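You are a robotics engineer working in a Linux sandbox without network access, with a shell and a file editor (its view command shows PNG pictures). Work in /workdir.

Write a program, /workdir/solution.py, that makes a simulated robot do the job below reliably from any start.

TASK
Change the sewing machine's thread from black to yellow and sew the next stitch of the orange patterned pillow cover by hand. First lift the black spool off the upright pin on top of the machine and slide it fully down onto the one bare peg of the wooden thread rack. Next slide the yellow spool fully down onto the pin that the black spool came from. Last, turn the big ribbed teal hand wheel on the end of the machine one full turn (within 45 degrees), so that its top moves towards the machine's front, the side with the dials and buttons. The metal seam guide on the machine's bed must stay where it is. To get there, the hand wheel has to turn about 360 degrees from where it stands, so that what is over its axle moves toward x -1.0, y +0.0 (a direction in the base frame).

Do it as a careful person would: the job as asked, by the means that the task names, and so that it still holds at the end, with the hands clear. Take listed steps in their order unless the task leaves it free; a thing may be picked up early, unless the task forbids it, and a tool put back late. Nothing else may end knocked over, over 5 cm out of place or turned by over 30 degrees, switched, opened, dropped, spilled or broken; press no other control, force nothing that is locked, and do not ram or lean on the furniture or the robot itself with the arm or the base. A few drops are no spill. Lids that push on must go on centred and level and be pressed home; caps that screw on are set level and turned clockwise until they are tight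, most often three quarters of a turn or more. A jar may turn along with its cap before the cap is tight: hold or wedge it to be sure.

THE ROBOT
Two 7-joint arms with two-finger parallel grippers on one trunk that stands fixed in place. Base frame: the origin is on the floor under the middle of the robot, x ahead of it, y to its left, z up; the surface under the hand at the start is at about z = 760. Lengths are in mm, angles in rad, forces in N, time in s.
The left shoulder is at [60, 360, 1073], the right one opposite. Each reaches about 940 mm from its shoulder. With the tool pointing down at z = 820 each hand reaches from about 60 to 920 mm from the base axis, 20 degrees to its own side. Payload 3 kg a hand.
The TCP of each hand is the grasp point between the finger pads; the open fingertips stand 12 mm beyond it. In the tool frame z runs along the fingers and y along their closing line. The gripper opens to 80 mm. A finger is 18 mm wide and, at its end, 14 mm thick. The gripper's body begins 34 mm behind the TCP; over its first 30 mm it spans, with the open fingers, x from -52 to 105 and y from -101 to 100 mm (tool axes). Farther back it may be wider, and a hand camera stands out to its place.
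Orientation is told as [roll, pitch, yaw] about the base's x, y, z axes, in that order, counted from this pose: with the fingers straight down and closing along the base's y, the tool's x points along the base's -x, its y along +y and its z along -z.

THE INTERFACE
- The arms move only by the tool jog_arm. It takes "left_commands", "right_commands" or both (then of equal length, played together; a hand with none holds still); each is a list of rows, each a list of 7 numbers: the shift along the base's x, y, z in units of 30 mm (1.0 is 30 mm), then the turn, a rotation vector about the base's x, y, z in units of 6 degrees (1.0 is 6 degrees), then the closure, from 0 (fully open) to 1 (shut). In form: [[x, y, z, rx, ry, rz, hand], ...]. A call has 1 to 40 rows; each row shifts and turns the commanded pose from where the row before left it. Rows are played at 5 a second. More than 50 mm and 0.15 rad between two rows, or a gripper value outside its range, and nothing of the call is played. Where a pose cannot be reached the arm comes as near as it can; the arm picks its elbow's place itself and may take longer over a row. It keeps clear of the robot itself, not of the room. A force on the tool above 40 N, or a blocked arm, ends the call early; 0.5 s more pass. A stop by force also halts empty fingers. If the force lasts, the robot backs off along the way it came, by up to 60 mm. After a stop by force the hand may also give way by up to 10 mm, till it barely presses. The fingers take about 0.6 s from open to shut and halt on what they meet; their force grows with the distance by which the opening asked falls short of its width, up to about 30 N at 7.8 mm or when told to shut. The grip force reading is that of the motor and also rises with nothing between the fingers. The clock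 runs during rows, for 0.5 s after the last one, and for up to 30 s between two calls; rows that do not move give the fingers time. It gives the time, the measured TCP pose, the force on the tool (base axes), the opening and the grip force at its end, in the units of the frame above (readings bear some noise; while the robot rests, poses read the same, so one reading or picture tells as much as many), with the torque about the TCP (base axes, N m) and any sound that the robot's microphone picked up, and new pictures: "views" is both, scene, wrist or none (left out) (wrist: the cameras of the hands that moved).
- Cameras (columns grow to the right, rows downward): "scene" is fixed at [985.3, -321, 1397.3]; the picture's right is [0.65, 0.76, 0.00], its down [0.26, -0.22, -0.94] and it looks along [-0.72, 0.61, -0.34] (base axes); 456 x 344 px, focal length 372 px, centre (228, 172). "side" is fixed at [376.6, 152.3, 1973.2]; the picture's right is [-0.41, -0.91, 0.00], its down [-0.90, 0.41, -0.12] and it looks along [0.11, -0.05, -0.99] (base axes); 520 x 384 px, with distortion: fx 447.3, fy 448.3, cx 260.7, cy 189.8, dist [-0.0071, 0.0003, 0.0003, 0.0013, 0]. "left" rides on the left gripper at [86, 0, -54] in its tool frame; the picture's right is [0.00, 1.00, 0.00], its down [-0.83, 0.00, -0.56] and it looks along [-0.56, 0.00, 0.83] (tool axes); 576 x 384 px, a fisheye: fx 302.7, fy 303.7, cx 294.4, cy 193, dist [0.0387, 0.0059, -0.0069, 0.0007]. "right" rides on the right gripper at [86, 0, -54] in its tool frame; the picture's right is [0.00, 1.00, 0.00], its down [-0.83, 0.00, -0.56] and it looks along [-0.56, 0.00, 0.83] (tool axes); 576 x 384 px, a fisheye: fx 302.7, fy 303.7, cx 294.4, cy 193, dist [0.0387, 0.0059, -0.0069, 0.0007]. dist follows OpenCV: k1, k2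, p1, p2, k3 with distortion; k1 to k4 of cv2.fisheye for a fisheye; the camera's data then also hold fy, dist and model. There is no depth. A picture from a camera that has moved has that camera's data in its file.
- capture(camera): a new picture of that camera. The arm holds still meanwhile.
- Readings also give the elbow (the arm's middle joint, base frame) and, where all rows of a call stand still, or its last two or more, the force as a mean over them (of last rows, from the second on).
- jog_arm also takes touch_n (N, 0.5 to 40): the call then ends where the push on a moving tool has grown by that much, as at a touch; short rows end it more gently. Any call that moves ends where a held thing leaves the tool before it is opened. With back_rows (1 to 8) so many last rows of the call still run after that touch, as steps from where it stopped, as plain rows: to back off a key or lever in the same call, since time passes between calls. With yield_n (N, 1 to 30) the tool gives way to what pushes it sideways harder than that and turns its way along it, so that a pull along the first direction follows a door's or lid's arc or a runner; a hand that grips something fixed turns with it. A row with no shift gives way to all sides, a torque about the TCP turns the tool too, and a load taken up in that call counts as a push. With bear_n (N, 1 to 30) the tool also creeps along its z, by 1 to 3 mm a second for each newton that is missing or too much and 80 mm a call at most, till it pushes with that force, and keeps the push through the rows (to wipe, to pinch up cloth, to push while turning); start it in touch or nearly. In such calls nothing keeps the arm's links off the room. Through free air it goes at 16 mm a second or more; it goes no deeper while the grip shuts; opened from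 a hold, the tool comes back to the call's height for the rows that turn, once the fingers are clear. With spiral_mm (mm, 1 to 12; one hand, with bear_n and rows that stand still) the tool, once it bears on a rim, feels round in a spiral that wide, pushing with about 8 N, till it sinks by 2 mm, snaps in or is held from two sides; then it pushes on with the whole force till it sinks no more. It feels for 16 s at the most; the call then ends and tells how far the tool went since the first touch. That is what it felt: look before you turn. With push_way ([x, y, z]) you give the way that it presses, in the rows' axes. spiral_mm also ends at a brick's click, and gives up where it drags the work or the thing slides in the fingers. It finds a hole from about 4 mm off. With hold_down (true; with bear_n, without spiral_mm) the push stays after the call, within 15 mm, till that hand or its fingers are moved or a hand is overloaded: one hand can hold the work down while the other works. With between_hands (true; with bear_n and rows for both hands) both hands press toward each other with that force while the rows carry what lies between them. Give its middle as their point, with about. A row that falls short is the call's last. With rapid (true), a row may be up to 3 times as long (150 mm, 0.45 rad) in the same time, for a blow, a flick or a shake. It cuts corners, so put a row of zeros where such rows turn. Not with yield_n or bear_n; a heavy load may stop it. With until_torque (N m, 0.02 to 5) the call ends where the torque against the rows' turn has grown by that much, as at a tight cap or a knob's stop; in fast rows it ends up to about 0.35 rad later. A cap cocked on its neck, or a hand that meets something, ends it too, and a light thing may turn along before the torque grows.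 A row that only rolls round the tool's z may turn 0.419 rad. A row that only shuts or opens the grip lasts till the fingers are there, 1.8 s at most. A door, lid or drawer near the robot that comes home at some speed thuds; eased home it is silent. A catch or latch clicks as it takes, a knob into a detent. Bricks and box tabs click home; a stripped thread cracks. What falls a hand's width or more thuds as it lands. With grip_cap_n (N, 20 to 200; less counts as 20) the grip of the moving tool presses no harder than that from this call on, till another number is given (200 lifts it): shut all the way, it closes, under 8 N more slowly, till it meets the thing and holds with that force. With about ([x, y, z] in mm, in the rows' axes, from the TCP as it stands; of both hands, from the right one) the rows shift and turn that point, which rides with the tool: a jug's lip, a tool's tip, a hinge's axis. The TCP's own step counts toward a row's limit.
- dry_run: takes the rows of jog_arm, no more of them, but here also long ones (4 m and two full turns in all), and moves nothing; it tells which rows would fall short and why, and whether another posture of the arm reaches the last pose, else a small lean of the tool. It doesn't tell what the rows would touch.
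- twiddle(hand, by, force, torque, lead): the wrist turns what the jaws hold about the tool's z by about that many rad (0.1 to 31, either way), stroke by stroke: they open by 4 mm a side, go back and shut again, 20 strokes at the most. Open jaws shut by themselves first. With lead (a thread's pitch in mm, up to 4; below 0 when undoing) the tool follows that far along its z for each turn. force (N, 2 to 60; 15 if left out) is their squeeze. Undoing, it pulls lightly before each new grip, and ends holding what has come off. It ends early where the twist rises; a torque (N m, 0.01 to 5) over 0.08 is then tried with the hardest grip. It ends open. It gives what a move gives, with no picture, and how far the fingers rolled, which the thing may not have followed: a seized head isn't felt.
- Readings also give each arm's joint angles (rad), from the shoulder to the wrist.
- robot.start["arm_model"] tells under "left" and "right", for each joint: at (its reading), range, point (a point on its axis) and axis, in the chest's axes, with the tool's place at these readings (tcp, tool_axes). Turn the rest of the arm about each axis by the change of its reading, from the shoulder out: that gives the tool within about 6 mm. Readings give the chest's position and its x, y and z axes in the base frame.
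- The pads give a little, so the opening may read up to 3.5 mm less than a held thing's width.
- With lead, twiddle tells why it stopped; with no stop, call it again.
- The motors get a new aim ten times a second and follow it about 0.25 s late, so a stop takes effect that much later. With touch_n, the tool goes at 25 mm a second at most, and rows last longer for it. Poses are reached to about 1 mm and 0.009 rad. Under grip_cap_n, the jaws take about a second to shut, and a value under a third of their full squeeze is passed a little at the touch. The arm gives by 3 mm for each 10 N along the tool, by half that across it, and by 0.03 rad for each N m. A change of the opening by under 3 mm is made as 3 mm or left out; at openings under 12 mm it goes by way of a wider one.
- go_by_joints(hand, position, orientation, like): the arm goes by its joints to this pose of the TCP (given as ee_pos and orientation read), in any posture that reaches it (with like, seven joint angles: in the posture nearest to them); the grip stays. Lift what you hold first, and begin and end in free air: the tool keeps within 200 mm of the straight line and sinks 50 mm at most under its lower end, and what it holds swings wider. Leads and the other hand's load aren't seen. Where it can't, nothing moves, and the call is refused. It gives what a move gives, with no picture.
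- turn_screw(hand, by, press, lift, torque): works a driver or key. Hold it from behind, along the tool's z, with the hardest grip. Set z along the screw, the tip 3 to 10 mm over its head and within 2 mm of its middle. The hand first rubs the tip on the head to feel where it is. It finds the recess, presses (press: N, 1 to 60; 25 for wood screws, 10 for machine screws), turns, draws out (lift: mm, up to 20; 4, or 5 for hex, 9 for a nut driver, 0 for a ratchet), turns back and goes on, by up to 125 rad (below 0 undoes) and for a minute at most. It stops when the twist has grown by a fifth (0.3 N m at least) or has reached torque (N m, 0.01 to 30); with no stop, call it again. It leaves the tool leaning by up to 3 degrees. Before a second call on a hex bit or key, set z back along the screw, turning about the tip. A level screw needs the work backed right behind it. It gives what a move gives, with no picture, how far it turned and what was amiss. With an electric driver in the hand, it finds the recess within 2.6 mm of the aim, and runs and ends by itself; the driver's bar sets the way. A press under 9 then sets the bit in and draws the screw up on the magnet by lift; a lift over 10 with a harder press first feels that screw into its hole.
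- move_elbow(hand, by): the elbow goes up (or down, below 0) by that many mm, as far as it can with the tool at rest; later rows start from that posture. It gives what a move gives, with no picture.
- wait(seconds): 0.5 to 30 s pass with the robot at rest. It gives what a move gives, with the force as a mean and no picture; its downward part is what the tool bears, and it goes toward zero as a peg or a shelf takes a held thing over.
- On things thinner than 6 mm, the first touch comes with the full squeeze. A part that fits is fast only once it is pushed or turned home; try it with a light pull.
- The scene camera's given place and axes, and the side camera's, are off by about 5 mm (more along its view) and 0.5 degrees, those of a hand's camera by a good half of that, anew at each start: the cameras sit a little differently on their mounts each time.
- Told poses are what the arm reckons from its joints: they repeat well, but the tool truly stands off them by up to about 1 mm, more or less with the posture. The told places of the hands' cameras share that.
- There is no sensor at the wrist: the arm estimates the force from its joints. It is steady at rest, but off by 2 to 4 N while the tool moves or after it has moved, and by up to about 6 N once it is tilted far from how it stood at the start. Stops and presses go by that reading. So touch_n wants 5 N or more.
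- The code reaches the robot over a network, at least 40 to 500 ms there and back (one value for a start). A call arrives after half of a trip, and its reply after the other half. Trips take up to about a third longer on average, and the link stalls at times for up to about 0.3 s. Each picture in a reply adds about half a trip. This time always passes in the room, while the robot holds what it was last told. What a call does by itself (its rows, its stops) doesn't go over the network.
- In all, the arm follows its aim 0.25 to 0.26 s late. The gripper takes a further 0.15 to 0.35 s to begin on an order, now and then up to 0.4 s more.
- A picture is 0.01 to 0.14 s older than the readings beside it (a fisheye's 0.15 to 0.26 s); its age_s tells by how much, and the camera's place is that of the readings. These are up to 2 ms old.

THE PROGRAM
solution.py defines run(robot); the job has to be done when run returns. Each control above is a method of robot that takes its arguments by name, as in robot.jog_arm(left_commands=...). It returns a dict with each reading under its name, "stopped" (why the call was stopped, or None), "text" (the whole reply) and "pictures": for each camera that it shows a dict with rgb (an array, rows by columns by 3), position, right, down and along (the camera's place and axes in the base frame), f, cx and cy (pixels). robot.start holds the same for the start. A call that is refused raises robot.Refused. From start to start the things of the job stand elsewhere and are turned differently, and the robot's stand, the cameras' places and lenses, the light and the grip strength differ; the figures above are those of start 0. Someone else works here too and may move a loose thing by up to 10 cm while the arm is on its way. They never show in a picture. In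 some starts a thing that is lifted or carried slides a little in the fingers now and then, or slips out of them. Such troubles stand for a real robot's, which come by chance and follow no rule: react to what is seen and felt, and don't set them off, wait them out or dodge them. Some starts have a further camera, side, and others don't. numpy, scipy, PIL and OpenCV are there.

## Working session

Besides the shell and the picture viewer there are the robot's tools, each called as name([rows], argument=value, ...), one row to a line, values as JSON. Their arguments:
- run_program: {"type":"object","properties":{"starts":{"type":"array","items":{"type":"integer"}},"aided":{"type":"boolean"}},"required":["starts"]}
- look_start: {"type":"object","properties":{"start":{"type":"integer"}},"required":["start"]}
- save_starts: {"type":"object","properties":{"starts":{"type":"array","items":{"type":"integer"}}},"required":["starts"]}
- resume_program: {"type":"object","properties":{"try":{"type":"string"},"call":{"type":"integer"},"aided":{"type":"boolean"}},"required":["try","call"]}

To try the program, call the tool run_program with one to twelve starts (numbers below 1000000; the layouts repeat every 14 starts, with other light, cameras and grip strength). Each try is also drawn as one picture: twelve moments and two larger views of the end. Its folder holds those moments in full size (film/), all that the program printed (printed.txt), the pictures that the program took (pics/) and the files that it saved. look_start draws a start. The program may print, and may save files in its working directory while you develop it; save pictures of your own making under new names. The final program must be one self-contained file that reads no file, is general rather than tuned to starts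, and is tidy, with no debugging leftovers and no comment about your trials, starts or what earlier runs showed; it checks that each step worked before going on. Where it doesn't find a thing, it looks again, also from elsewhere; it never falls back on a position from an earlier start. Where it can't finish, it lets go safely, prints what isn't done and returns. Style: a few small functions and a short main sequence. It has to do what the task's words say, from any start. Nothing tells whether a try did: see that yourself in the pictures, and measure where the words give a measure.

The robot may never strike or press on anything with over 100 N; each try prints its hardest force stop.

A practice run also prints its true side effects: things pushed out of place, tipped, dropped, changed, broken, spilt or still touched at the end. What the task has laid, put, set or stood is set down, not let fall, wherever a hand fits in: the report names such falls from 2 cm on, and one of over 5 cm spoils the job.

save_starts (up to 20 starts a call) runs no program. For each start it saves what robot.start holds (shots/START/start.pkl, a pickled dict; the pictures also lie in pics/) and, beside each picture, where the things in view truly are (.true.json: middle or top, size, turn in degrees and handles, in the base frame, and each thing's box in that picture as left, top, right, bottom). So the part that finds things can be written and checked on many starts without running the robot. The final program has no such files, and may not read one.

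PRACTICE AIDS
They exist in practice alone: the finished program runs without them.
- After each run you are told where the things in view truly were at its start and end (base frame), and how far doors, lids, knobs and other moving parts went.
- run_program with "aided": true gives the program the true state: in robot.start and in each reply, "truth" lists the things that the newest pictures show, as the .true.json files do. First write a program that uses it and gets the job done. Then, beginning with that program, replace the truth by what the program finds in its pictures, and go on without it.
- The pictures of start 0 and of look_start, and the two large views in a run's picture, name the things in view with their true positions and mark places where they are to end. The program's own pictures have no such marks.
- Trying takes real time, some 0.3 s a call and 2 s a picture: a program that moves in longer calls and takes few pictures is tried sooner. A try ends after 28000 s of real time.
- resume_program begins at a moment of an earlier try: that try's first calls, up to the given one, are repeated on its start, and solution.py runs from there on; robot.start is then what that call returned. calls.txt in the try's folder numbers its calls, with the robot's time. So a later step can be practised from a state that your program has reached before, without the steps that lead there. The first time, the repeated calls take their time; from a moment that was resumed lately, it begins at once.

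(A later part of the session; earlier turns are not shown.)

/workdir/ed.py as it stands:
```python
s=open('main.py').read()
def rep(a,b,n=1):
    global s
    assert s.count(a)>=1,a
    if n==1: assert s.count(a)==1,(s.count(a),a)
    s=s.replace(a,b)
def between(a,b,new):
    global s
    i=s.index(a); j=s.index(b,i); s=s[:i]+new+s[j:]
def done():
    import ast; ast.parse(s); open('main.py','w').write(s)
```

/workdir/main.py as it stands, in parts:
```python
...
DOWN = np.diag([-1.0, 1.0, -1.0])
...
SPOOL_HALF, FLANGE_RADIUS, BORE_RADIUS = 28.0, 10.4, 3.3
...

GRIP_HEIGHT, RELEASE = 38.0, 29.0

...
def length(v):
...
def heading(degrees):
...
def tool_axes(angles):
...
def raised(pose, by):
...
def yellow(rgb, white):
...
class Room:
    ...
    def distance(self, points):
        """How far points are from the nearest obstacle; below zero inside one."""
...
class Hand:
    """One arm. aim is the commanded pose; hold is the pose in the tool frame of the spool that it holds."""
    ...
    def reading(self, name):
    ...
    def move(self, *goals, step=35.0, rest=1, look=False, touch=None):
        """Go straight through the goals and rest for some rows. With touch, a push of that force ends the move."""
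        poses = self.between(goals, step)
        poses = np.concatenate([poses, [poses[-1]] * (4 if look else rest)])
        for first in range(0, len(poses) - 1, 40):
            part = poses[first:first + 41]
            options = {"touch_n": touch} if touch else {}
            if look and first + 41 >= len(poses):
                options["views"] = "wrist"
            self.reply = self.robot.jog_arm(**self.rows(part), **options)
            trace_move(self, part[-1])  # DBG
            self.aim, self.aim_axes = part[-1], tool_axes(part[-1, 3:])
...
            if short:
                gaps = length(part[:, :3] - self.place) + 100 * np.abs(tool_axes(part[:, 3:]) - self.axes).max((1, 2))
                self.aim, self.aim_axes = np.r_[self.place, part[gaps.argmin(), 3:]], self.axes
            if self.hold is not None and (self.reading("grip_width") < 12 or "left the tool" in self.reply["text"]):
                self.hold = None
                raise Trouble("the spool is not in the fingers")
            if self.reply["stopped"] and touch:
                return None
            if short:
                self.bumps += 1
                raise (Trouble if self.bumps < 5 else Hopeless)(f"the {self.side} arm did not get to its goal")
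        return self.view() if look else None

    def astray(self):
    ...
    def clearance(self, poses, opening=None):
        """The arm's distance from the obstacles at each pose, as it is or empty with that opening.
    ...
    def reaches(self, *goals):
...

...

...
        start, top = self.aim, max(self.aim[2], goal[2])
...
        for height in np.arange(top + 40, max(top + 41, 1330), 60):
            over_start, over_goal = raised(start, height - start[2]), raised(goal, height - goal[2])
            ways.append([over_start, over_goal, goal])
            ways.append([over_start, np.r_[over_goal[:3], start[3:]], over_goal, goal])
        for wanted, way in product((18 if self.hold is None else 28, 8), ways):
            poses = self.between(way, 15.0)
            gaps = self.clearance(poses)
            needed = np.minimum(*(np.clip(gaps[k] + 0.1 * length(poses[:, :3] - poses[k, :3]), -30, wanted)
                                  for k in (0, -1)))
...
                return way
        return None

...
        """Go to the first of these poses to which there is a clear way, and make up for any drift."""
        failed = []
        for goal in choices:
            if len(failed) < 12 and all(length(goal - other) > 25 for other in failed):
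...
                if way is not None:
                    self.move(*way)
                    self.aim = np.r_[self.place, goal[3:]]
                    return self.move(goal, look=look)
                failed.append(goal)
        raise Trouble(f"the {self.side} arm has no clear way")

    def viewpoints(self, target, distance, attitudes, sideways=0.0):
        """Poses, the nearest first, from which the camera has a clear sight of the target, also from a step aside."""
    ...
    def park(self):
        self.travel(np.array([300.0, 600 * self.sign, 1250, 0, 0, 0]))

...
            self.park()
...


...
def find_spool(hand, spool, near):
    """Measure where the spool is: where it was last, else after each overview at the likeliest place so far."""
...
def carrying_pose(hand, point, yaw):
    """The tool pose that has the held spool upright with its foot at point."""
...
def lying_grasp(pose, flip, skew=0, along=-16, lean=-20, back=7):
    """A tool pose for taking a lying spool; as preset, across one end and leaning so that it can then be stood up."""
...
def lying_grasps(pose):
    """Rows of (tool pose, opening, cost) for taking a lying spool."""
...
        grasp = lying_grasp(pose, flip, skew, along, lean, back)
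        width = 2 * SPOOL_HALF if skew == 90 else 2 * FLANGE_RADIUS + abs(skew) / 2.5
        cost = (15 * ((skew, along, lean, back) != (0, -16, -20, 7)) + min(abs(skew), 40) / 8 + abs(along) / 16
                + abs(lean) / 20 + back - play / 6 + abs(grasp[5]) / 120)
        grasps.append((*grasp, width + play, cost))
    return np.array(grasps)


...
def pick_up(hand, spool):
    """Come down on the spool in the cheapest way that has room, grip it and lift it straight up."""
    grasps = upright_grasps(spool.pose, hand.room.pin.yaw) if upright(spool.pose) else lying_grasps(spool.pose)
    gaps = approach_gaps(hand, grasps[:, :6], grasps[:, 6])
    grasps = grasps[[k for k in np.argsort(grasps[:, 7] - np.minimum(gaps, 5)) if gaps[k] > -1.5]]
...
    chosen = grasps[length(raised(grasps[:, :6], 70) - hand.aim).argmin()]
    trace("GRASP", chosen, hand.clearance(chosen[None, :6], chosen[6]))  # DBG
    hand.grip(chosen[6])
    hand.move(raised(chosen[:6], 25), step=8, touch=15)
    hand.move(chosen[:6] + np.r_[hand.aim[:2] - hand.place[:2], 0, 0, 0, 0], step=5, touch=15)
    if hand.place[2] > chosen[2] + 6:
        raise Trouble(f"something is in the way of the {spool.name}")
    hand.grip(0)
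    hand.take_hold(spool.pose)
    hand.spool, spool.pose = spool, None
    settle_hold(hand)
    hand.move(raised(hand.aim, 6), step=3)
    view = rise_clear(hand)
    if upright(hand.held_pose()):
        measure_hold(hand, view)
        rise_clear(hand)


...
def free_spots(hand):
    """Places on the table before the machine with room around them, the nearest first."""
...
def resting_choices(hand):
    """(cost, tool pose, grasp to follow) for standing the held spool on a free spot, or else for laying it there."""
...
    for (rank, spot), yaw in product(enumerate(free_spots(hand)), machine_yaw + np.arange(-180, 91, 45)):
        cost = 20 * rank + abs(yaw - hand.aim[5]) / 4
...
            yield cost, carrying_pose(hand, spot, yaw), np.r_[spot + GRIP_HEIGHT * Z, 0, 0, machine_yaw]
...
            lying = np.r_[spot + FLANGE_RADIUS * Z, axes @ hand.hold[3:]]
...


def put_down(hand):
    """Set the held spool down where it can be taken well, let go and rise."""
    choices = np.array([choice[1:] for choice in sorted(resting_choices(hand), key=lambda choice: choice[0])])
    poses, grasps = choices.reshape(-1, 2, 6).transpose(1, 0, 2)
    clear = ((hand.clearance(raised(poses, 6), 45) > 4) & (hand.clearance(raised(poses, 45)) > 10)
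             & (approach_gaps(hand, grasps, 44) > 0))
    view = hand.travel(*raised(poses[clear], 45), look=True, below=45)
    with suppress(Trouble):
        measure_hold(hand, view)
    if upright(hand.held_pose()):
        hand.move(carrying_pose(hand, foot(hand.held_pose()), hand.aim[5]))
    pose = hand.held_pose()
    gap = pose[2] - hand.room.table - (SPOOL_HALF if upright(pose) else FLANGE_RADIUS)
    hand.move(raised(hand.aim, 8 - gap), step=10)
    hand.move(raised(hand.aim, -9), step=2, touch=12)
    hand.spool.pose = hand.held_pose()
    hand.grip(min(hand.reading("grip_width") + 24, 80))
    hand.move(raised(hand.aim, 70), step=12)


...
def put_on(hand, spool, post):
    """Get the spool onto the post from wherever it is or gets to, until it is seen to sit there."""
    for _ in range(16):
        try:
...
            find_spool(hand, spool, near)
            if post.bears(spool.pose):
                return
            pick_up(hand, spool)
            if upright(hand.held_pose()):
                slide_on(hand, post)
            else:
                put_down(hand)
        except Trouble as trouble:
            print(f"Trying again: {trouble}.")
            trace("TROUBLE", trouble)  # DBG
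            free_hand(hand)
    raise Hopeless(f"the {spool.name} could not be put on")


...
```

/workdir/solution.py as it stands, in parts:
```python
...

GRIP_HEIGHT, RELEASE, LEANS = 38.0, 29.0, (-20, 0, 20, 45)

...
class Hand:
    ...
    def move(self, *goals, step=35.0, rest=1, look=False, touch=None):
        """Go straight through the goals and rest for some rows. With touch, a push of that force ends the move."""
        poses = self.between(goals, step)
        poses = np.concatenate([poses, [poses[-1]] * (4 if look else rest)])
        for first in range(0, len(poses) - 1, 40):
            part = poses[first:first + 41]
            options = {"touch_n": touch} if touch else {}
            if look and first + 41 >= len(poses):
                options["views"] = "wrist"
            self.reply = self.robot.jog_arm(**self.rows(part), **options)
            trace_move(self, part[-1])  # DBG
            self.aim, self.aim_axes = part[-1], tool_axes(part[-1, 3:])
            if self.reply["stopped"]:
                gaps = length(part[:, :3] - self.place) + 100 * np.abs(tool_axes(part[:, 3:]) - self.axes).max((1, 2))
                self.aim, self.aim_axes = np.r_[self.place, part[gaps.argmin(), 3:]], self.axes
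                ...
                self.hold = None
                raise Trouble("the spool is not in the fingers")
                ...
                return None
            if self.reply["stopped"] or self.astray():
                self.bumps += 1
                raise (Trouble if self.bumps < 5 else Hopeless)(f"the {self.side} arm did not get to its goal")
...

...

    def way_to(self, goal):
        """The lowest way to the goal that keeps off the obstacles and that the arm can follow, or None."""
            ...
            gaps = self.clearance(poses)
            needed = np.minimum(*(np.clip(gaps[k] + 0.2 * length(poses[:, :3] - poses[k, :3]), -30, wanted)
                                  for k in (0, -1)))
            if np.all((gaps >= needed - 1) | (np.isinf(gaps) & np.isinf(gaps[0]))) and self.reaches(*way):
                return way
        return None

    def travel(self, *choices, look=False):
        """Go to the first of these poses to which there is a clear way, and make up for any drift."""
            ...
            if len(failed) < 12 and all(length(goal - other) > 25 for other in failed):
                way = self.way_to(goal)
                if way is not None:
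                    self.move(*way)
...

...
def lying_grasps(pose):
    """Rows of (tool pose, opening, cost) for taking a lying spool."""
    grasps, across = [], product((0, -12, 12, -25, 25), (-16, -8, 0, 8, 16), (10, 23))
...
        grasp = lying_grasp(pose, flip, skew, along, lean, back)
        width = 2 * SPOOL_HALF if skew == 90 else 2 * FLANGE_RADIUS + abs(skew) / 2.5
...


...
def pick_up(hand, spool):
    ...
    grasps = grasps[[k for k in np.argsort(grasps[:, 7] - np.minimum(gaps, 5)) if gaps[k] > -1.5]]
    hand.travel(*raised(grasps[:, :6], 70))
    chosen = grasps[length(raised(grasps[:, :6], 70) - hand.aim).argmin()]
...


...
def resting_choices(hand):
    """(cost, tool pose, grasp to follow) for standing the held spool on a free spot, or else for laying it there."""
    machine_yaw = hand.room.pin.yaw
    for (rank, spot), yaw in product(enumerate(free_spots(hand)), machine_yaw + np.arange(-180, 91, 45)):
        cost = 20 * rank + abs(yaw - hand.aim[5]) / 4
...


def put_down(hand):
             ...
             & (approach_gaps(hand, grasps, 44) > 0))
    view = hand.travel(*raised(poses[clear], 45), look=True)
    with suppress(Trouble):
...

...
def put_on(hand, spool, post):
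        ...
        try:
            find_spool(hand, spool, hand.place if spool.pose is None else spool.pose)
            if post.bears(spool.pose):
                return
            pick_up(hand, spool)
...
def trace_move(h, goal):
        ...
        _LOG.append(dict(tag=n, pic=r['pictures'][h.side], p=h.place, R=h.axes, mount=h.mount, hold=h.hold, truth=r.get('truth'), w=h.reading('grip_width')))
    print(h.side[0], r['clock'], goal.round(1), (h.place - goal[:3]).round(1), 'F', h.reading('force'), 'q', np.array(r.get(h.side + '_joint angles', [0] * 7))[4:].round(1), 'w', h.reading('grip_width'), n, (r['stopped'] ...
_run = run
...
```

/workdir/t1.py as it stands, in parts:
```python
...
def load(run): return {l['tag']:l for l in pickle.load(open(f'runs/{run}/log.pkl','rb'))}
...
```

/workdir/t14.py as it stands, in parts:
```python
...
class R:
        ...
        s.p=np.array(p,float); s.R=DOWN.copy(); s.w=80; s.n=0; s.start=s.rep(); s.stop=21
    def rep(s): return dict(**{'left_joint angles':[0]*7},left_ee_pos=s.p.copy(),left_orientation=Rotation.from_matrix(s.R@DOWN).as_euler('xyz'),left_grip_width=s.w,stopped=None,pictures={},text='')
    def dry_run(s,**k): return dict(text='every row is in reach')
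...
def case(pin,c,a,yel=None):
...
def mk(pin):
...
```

```bash
cd /workdir && python - <<'E'
exec(open('ed.py').read())
rep('''            if self.reply["stopped"]:
                gaps =''','''            short = self.reply["stopped"] or self.astray()
            if short:
                gaps =''')
rep('''            if self.reply["stopped"] or self.astray():
                self.bumps += 1''','''            if short:
                self.bumps += 1''')
between('    def way_to(self, goal):','        for height in np.arange(top + 40','''    def way_to(self, goal, below=0.0):
        """The lowest way to the goal that keeps off the obstacles, or None.

        The arm must be able to follow it, and to go on down by below."""
        start, top = self.aim, max(self.aim[2], goal[2])
        ends = (start, goal) if start[2] == top else (goal, start)
        ways = [[raised(via, top - via[2]), goal] for via in np.linspace(*ends, 6)]
''')
rep("gaps[k] + 0.2 * length(poses[:, :3] - poses[k, :3])","gaps[k] + 0.1 * length(poses[:, :3] - poses[k, :3])")
rep('''            if np.all((gaps >= needed - 1) | (np.isinf(gaps) & np.isinf(gaps[0]))) and self.reaches(*way):
                return way''','''            clear = np.all((gaps >= needed - 1) | (np.isinf(gaps) & np.isinf(gaps[0])))
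            if clear and self.reaches(*way, raised(goal, -below / 2), raised(goal, -below)):
                return way''')
rep("def travel(self, *choices, look=False):","def travel(self, *choices, look=False, below=0.0):")
rep("way = self.way_to(goal)\n","way = self.way_to(goal, below)\n")
rep("hand.travel(*raised(grasps[:, :6], 70))","hand.travel(*raised(grasps[:, :6], 70), below=70)")
rep("hand.travel(*raised(poses[clear], 45), look=True)","hand.travel(*raised(poses[clear], 45), look=True, below=45)")
rep('''        self.travel(np.array([300.0, 600 * self.sign, 1250, 0, 0, 0]))
''','''        self.travel(np.array([300.0, 600 * self.sign, 1250, 0, 0, 0]))

    def unwind(self):
        """If shoulder or wrist have wound up, bring the arm back to a posture like its first, high over the table."""
        first = self.robot.start[f"{self.side}_joint angles"]
        if np.abs(self.reading("joint angles") - first)[[0, 2, 4]].max() > 2:
            self.park()
            with suppress(self.robot.Refused):
                self.reply = self.robot.go_by_joints(hand=self.side, position=self.aim[:3].tolist(),
                                                     orientation=[0, 0, 0], like=list(first))
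''')
between('    machine_yaw = hand.room.pin.yaw\n','def put_down','''    machine_yaw, axis = hand.room.pin.yaw, DOWN @ hand.hold[3:]
    level = np.degrees(np.arctan(axis[2] / (axis[0] + 1e-9))) if abs(axis[1]) < 20 else 0.0
    for (rank, spot), yaw in product(enumerate(free_spots(hand)), machine_yaw + np.arange(-180, 91, 45)):
        cost = 20 * rank + abs(yaw - hand.aim[5]) / 4
        if abs(axis[1]) < 10:
            yield cost, carrying_pose(hand, spot, yaw), np.r_[spot + GRIP_HEIGHT * Z, 0, 0, machine_yaw]
        if length((spot - hand.place)[:2]) > 60:
            axes = tool_axes((0, level, yaw))
            lying = np.r_[spot + FLANGE_RADIUS * Z, axes @ hand.hold[3:]]
            for flip in (0, 180):
                yield 1000 + cost, np.r_[lying[:3] - axes @ hand.hold[:3], 0, level, yaw], lying_grasp(lying, flip)


''')
rep("GRIP_HEIGHT, RELEASE, LEANS = 38.0, 29.0, (-20, 0, 20, 45)","GRIP_HEIGHT, RELEASE = 38.0, 29.0")
rep('''    grasps, across = [], product((0, -12, 12, -25, 25), (-16, -8, 0, 8, 16), (10, 23))
    for (skew, along, play), flip, lean, back in product([*across, (90, 0, 23)], (0, 180), LEANS, (7, 9, 12)):
''','''    grasps, seats = [], [*product((0, -12, 12, -25, 25), (-16, -8, 0, 8, 16), (10, 23)), (90, 0, 23)]
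    for (skew, along, play), flip, lean, back in product(seats, (0, 180), (-20, 0, 20, 45), (7, 9, 12)):
''')
rep('''        try:
            find_spool(hand, spool, hand.place if spool.pose is None else spool.pose)
''','''        try:
            near = hand.place if spool.pose is None else spool.pose
            hand.unwind()
            find_spool(hand, spool, near)
''')
done()
E
sed -i "s/\[0\] \* 7))\[4:\].round(1)/[0] * 7)).round(1).tolist()/" shim.py
cat > t20.py <<'E'
import sys,json
sys.argv=['x','0','0']
exec(open('t14.py').read().split("if __name__")[0])
for i in range(14):
    T=json.load(open(f'shots/{i}/pics/000_left.true.json'))['things']
    pin=np.array([t['top'] for t in T if t['name']=='spool pin'][0])
    Ts=[t for f in ('left','right','scene') for t in json.load(open(f'shots/{i}/pics/000_{f}.true.json'))['things'] if t['name']=='thread spool' and abs(t['middle'][2]-788)<2]
    yel=np.array(Ts[0]['middle']); room=mk(pin); room.yellow.pose=np.r_[yel,0,0,28]; out=[]
    hand=Hand(R(pin+[0,0,108]),'left',room); hand.hold=np.array([0,0,10,0,0,-28.]); hand.reply['left_grip_width']=21
    g=hand.viewpoints(room.rack,200,[(0,0,0)])[0]; w=hand.way_to(g); P=hand.between(w,5.); out.append((np.array(w)[:,:3]-np.r_[pin[:2],0]).tolist()); hi=5*np.sum(P[:,2]>1125); c=hand.clearance(P)[20:].min()
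    room.yellow.pose=None
    hand=Hand(R(yel+[0,0,36]),'left',room); hand.hold=np.array([0,0,10,0,0,-28.]); hand.reply['left_grip_width']=21
    g=carrying_pose(hand,pin+80*Z,0); w2=hand.way_to(g); P2=hand.between(w2,5.)
    print(i,'black',np.array(w)[:-1,:3]-np.r_[pin[:2],0],'high',hi,'min %.0f'%c,'| yellow',np.array(w2)[:-1,:3]-np.r_[pin[:2],0],'high',5*np.sum(P2[:,2]>1125),'min %.0f'%hand.clearance(P2)[20:].min())
E
sed -i "s/def rep(s): return dict(/def rep(s): return dict(**{'left_joint angles':[0]*7},/" t14.py
python t20.py | tr -d '\n' | sed 's/\([0-9]\+ black\)/\n\1/g' | cut -c1-200
```

```text
Traceback (most recent call last):
  File "/workdir/t20.py", line 7, in <module>
    Ts=[t for f in ('left','right','scene') for t in json.load(open(f'shots/{i}/pics/000_{f}.true.json'))['things'] if t['name']=='thread spool' and abs(t['middle'][2]-788)<2]
                                                                                                                                                         ~^^^^^^^^^^
KeyError: 'middle'
```

```bash
cd /workdir && sed -i "s/and abs(t\['middle'\]\[2\]-788)<2/and abs(t.get('middle',[0,0,0])[2]-788)<2/" t20.py && python t20.py | tr -d '\n' | sed 's/\([0-9]\+ black\)/\n\1/g' | cut -c1-200; echo; python - <<'E'
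import json
T=json.load(open('/workdir/shots/0/pics/000_left.true.json'))['things']; print([t for t in T if t['name']=='thread spool'][:2])
E
```

```text
[{'name': 'thread spool', 'centre': [622.0, 322.0, 1082.0], 'size': [21.0, 21.0, 56.0], 'yaw': -90.0, 'tilt': 0, 'foot_top_z': [1054.0, 1110.0], 'box': [245, 146, 265, 180]}, {'name': 'thread spool', 'centre': [438.0, 177.0, 788.0], 'size': [21.0, 21.0, 56.0], 'yaw': -58.0, 'tilt': 0, 'foot_top_z': [760.0, 816.0], 'box': [189, 12, 208, 25]}]Traceback (most recent call last):
  File "/workdir/t20.py", line 8, in <module>
    yel=np.array(Ts[0]['middle']); room=mk(pin); room.yellow.pose=np.r_[yel,0,0,28]; out=[]
                 ~~^^^
IndexError: list index out of range
```

```bash
cd /workdir && sed -i "s/'middle'/'centre'/g" t20.py && python t20.py | tr -d '\n' | sed 's/\([0-9]\+ black\)/\n\1/g' | cut -c1-200; echo; timeout 400 python t14.py 3 14 | cut -c1-200
```

```text
0 black [[ -64.  -54. 1162.]] high 155 min 48 | yellow [[-147. -116. 1172.]] high 240 min 
161 black [[ -64.  -54. 1162.]] high 155 min 48 | yellow [[-191.  -72. 1172.]] high 255 min 
322 black [[ -64.  -54. 1162.]] high 155 min 48 | yellow [[-191.  -48. 1172.]] high 250 min 
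323 black [[ -64.  -54. 1162.]] high 155 min 48 | yellow [[-192.  -27. 1172.]] high 245 min 
324 black [[ -64.  -54. 1162.]] high 155 min 48 | yellow [[-166.   32. 1172.]] high 220 min 
325 black [[ -64.  -54. 1162.]] high 155 min 48 | yellow [[-144.  -35. 1172.]] high 200 min 
126 black [[ -64.  -54. 1162.]] high 155 min 48 | yellow [[-136.   73. 1172.]] high 205 min 
327 black [[ -64.  -54. 1162.]] high 155 min 48 | yellow [[-146.   21. 1172.]] high 200 min 
148 black [[ -64.  -54. 1162.]] high 155 min 48 | yellow [[-164.   -2. 1172.]] high 215 min 
329 black [[ -64.  -54. 1162.]] high 155 min 48 | yellow [[ -97.   39. 1172.]] high 160 min 
2810 black [[ -64.  -54. 1162.]] high 155 min 48 | yellow [[-189.  163. 1172.]] high 300 min 
3111 black [[ -64.  -54. 1162.]] high 155 min 48 | yellow [[ -98.   76. 1172.]] high 180 min 
3012 black [[ -64.  -54. 1162.]] high 155 min 48 | yellow [[-157.   21. 1172.]] high 210 min 
2713 black [[ -64.  -54. 1162.]] high 155 min 48 | yellow [[-162.   66. 1172.]] high 225 min 32

[722. 222.] [-350.  109.  770.]  20 ['[   0.  -20. -160.   44.    6.] gap 2.6']  [-315.  190.  787.    0.   -0.   28.] DONE 8s
[672. 272.] [-163.  -81.  770.] 139 []  FAIL the left arm has no clear way held=False 5s
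[722. 272.] [-292.  207.  770.]  50 ['[   0.  -20. -130.   44.    6.] gap 2.6']  [-280.  240.  787.   -0.   -0.   28.] DONE 8s
[622. 272.] [-329.  193.  770.]  30 ['[   0.  -20. -150.   44.    6.] gap 2.6']  [-280.  240.  787.   -0.   -0.   28.] DONE 10s
[722. 272.] [-179.  243.  770.] 101 ['[  0.   0. -54.  54.  23.] gap 4.6']  [-245.  290.  769.  -20.   20.    0.] [-245.  290.  787.    0.   -0.   28.] DONE 15s
[622. 222.] [-194. -129.  770.] 120 []  FAIL the left arm has no clear way held=False 4s
[622. 322.] [-171.  275.  770.]   0 ['[ 0.  0.  0. 44. 19.] gap 5.4']  [-245.  340.  769.   28.    0.    0.] [-280.  340.  787.   -0.   -0.   28.] DONE 15s
[722. 322.] [-127. -187.  770.] 120 ['[ 0.  0. 30. 79. 23.] gap 5.4']  [-245.  -10.  769.    0.   28.    0.] [-245.  -10.  787.    0.    0.   28.] DONE 16s
[672. 272.] [-263.   98.  770.]  14 ['[ 0.  0. 14. 44. 18.] gap 5.4']  [-280.   40.  769.   28.    0.    0.] [-280.   40.  787.    0.    0.   28.] DONE 18s
[672. 222.] [-130. -304.  770.]  88 ['[  0. -20. -92.  44.   6.] gap 2.6']  [-245.  -10.  787.    0.    0.   28.] DONE 10s
[672. 272.] [-327.  -29.  770.]  30 ['[   0.  -20. -150.   44.    6.] gap 2.6']  [-315.  -10.  787.   -0.    0.   28.] DONE 9s
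[722. 322.] [-199.  247.  770.] 164 ['[  0. -20. -16.  44.   5.] gap 2.6']  [-245.  240.  787.   -0.   -0.   28.] DONE 8s
[622. 222.] [-180. -255.  770.]  34 ['[   0.  -20. -146.   44.    6.] gap 2.6']  [-245.   40.  787.    0.    0.   28.] DONE 10s
[722. 322.] [-313.   15.  770.] 132 ['[  0.   0. -48.  44.  19.] gap 5.4']  [-315.   90.  769.  -20.   20.    0.] [-315.  140.  787.   -0.    0.   28.] DONE 15s
```

```bash
cd /workdir && python - <<'E'
exec(open('ed.py').read())
rep("gaps[k] + 0.1 * length","gaps[k] + 0.15 * length")
rep('''    grasps, seats = [], [*product((0, -12, 12, -25, 25), (-16, -8, 0, 8, 16), (10, 23)), (90, 0, 23)]
''','''    grasps, seats = [], [*product((0, -12, 12, -25, 25), (-16, -8, 0, 8, 16), (10, 23)),
                         *product((-40, 40, 90, 73, 107), [0], [20])]
''')
rep("width = 2 * SPOOL_HALF if skew == 90 else 2 * FLANGE_RADIUS + abs(skew) / 2.5","width = 2 * SPOOL_HALF + 3 if skew > 60 else 2 * FLANGE_RADIUS + abs(skew) / 2.2")
done()
E
cat > t21.py <<'E'
import sys
seed=int(sys.argv[1]); sys.argv=['x','0','0']
exec(open('t14.py').read().split("if __name__")[0])
rng=np.random.default_rng(seed)
for k in range(16):
    pin=np.array([rng.choice([622,672,722]),rng.choice([222,272,322]),1054.]); room=mk(pin)
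    while 1:
        c=np.r_[pin[:2]+[rng.uniform(-200,-132),rng.uniform(-170,280)],770.4]; a=rng.uniform(0,180)
        if room.distance(c+np.outer([-.63,0,.63],28*heading(a)@X)).min()>10.3: break
    case(pin,c,a)
E
(timeout 500 python t21.py 1 | cut -c1-190 > /tmp/a.txt) & (timeout 500 python t21.py 2 | cut -c1-190 > /tmp/b.txt); wait; cat /tmp/a.txt /tmp/b.txt; python t20.py | cut -c1-200
```

```text
[672. 272.] [-179.   20.  770.] 149 ['[  0.   0. -19.  49.  20.] gap 5.4']  [-245.   40.  769.  -20.  -20.    0.] [-245.   40.  787.   -0.   -0.   28.] DONE 15s
[622. 272.] [-163. -158.  770.] 136 ['[ 0.  0. 46. 79. 24.] gap 0.0']  [-245.  -10.  769.    0.   28.    0.] [-245.  -10.  787.    0.   -0.   28.] DONE 17s
[722. 272.] [-178.  185.  770.]  55 ['[  0. -20. -18.  79.  25.] gap 2.6']  [-245.  190.  769.    0.   28.    0.] [-245.  190.  787.    0.   -0.   28.] DONE 14s
[622. 272.] [-191.   11.  770.]  37 ['[  0. -20.  37.  44.   5.] gap 2.6']  [-245.  -10.  787.    0.    0.   28.] DONE 9s
[672. 222.] [-149.  -44.  770.]  87 ['[   0.   45. -166.   79.   27.] gap 0.5']  [-245.  -10.  769.   -0.  -28.    0.] [-245.  -10.  787.    0.   -0.   28.] DONE 15s
[622. 322.] [-135.  156.  770.]  97 []  FAIL the left arm has no clear way held=False 5s
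[722. 222.] [-189.  266.  770.]  93 ['[  0. -20. -87.  44.   6.] gap 2.6']  [-245.  290.  787.    0.    0.   28.] DONE 9s
[622. 222.] [-158.  180.  770.] 110 []  FAIL the left arm has no clear way held=False 5s
[722. 322.] [-197.   68.  770.]  83 ['[ 0.  0. -7. 79. 24.] gap 5.4']  [-280.   90.  769.    0.   28.    0.] [-280.   90.  787.   -0.    0.   28.] DONE 13s
[672. 222.] [-156.  214.  770.] 107 ['[  0.  45. 119.  36.  26.] gap 0.5']  [-245.  240.  787.   -0.   -0.   28.] DONE 9s
[722. 222.] [-143.   59.  770.]  92 ['[   0.   45. -178.   79.   27.] gap 0.5']  FAIL the left arm has no clear way held=True 27s
[722. 322.] [-190.  199.  770.] 123 ['[  0.   0. -32.  55.  23.] gap 5.4']  [-280.  190.  769.   20.   20.    0.] [-280.  190.  787.    0.    0.   28.] DONE 15s
[722. 322.] [-187.  191.  770.]  34 ['[ 0.  0. 22. 49. 20.] gap 5.4']  [-245.  140.  769.   20.   20.    0.] [-245.  140.  787.   -0.   -0.   28.] DONE 15s
[672. 222.] [-168.  -47.  770.]   1 ['[ 0.  0.  1. 44. 19.] gap 5.4']  [-245.  -10.  769.   20.   20.    0.] [-245.  -10.  787.    0.   -0.   28.] DONE 15s
[722. 272.] [-151.  206.  770.]  51 ['[   0.   45. -154.   55.   25.] gap 0.5']  [-245.  190.  769.   20.   20.    0.] [-245.  190.  787.    0.   -0.   28.] DONE 19s
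[672. 222.] [-157.  192.  770.] 173 ['[  0. -20. -32.  55.  24.] gap -0.5']  [-245.  190.  769.   20.   20.    0.] [-245.  190.  787.   -0.    0.   28.] DONE 15s
[722. 222.] [-180.  196.  770.]  17 ['[ 0.  0. 17. 44. 19.] gap 5.4']  [-245.  240.  769.   20.   20.    0.] [-245.  240.  787.   -0.   -0.   28.] DONE 15s
[672. 272.] [-150.  -85.  770.]  10 ['[  0. -20.  10.  44.  22.] gap 4.5']  [-245.  -10.  787.    0.    0.   28.] DONE 8s
[672. 222.] [-155.   83.  770.]  27 ['[   0.   45. -153.   44.   22.] gap 0.5']  [-245.   90.  769.  -20.  -20.    0.] [-245.   90.  787.    0.    0.   28.] DONE 15s
[722. 272.] [-154.   20.  770.] 114 ['[   0.   45. -156.   79.   27.] gap 0.5']  [-245.   40.  769.   -0.  -28.    0.] [-245.   40.  787.    0.   -0.   28.] DONE 15s
[722. 322.] [-154.    6.  770.]  34 ['[   0.   45. -146.   44.   23.] gap 0.5']  [-245.  -10.  787.    0.   -0.   28.] DONE 8s
[622. 272.] [-165.  231.  770.] 140 ['[  0. -20. -40.  44.   6.] gap 2.6']  [-245.  240.  787.    0.   -0.   28.] DONE 8s
[722. 222.] [-193. -123.  770.]  36 ['[   0.    0. -119.   55.   23.] gap 5.4']  [-245.  -10.  769.   -0.  -28.    0.] [-245.  -10.  787.    0.    0.   28.] DONE 14s
[672. 322.] [-154.  212.  770.] 116 ['[  0.  45. 116.  44.  27.] gap -0.5']  [-245.  240.  787.   -0.    0.   28.] DONE 10s
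[672. 272.] [-165.   97.  770.] 155 ['[ 0.  0.  0. 55. 22.] gap 2.4']  [-245.   90.  769.   -0.   28.    0.] [-245.   90.  787.    0.   -0.   28.] DONE 14s
[622. 272.] [-166.  142.  770.]  61 []  FAIL the left arm has no clear way held=False 6s
[722. 272.] [-185. -125.  770.]   7 ['[ 0.  0. -5. 49. 20.] gap 5.4']  [-245.  -10.  769.   20.   20.    0.] [-245.  -10.  787.   -0.    0.   28.] DONE 15s
[672. 322.] [-169.  234.  770.] 150 ['[  0. -20. -30.  44.   5.] gap 2.6']  [-245.  240.  787.   -0.   -0.   28.] DONE 9s
[672. 272.] [-172.  -82.  770.]  31 ['[ 0.  0. 19. 49. 21.] gap 5.4']  [-245.  -10.  769.   20.   20.    0.] [-245.  -10.  787.   -0.   -0.   28.] DONE 15s
[672. 222.] [-159. -119.  770.]   4 ['[  0. -20.   4.  44.   5.] gap 2.6']  [-245.  -10.  787.   -0.   -0.   28.] DONE 8s
[722. 322.] [-193.   33.  770.]  88 ['[ 0.  0. -2. 79. 24.] gap 5.4']  [-245.  -10.  769.    0.   28.    0.] [-245.  -10.  787.    0.   -0.   28.] DONE 14s
[672. 272.] [-166.  252.  770.] 135 ['[  0. -20. -45.  44.   6.] gap 2.6']  [-245.  240.  787.    0.    0.   28.] DONE 9s
0 black [[ -64.  -54. 1162.]] high 155 min 48 | yellow [[-147. -116. 1172.]] high 240 min 16
1 black [[ -64.  -54. 1162.]] high 155 min 48 | yellow [[-191.  -72. 1172.]] high 255 min 32
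2 black [[ -64.  -54. 1162.]] high 155 min 48 | yellow [[-191.  -48. 1172.]] high 250 min 32
3 black [[ -64.  -54. 1162.]] high 155 min 48 | yellow [[-192.  -27. 1172.]] high 245 min 32
4 black [[ -64.  -54. 1162.]] high 155 min 48 | yellow [[-166.   32. 1172.]] high 220 min 32
5 black [[ -64.  -54. 1162.]] high 155 min 48 | yellow [[-144.  -35. 1172.]] high 200 min 12
6 black [[ -64.  -54. 1162.]] high 155 min 48 | yellow [[-136.   73. 1172.]] high 205 min 32
7 black [[ -64.  -54. 1162.]] high 155 min 48 | yellow [[-146.   21. 1172.]] high 200 min 14
8 black [[ -64.  -54. 1162.]] high 155 min 48 | yellow [[-164.   -2. 1172.]] high 215 min 32
9 black [[ -64.  -54. 1162.]] high 155 min 48 | yellow [[ -97.   39. 1172.]] high 160 min 28
10 black [[ -64.  -54. 1162.]] high 155 min 48 | yellow [[-189.  163. 1172.]] high 300 min 31
11 black [[ -64.  -54. 1162.]] high 155 min 48 | yellow [[ -98.   76. 1172.]] high 180 min 30
12 black [[ -64.  -54. 1162.]] high 155 min 48 | yellow [[-157.   21. 1172.]] high 210 min 27
13 black [[ -64.  -54. 1162.]] high 155 min 48 | yellow [[-162.   66. 1172.]] high 225 min 32
```

```bash
cd /workdir; wc -l main.py; cat build.py; ls
```

```text
1104 main.py
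import sys
src=open('main.py').read()
if sys.argv[1]=='final':
    src=''.join(l for l in src.splitlines(True) if not l.rstrip().endswith('# DBG'))
else:
    src+=open('shim.py').read()+''.join(open(f).read() for f in sys.argv[2:])
compile(src,'solution.py','exec'); open('solution.py','w').write(src)
D.pkl
base_dev.py
build.py
camlib.py
drop.py
dv.py
ed.py
held.pkl
hv.py
main.py
main_v1.py
main_v2.py
main_v3.py
main_v4.py
main_v5.py
mont.py
pics
probe.py
runs
shim.py
shots
showlog.py
sl.py
solution.py
start0
t1.py
t10.py
t11.py
t12.py
t13.py
t14.py
t15.py
t16.py
t17.py
t18.py
t19.py
t2.py
t20.py
t21.py
t3.py
t4.py
t5.py
t6.py
t7.py
t8.py
t9.py
view
vis.py
```

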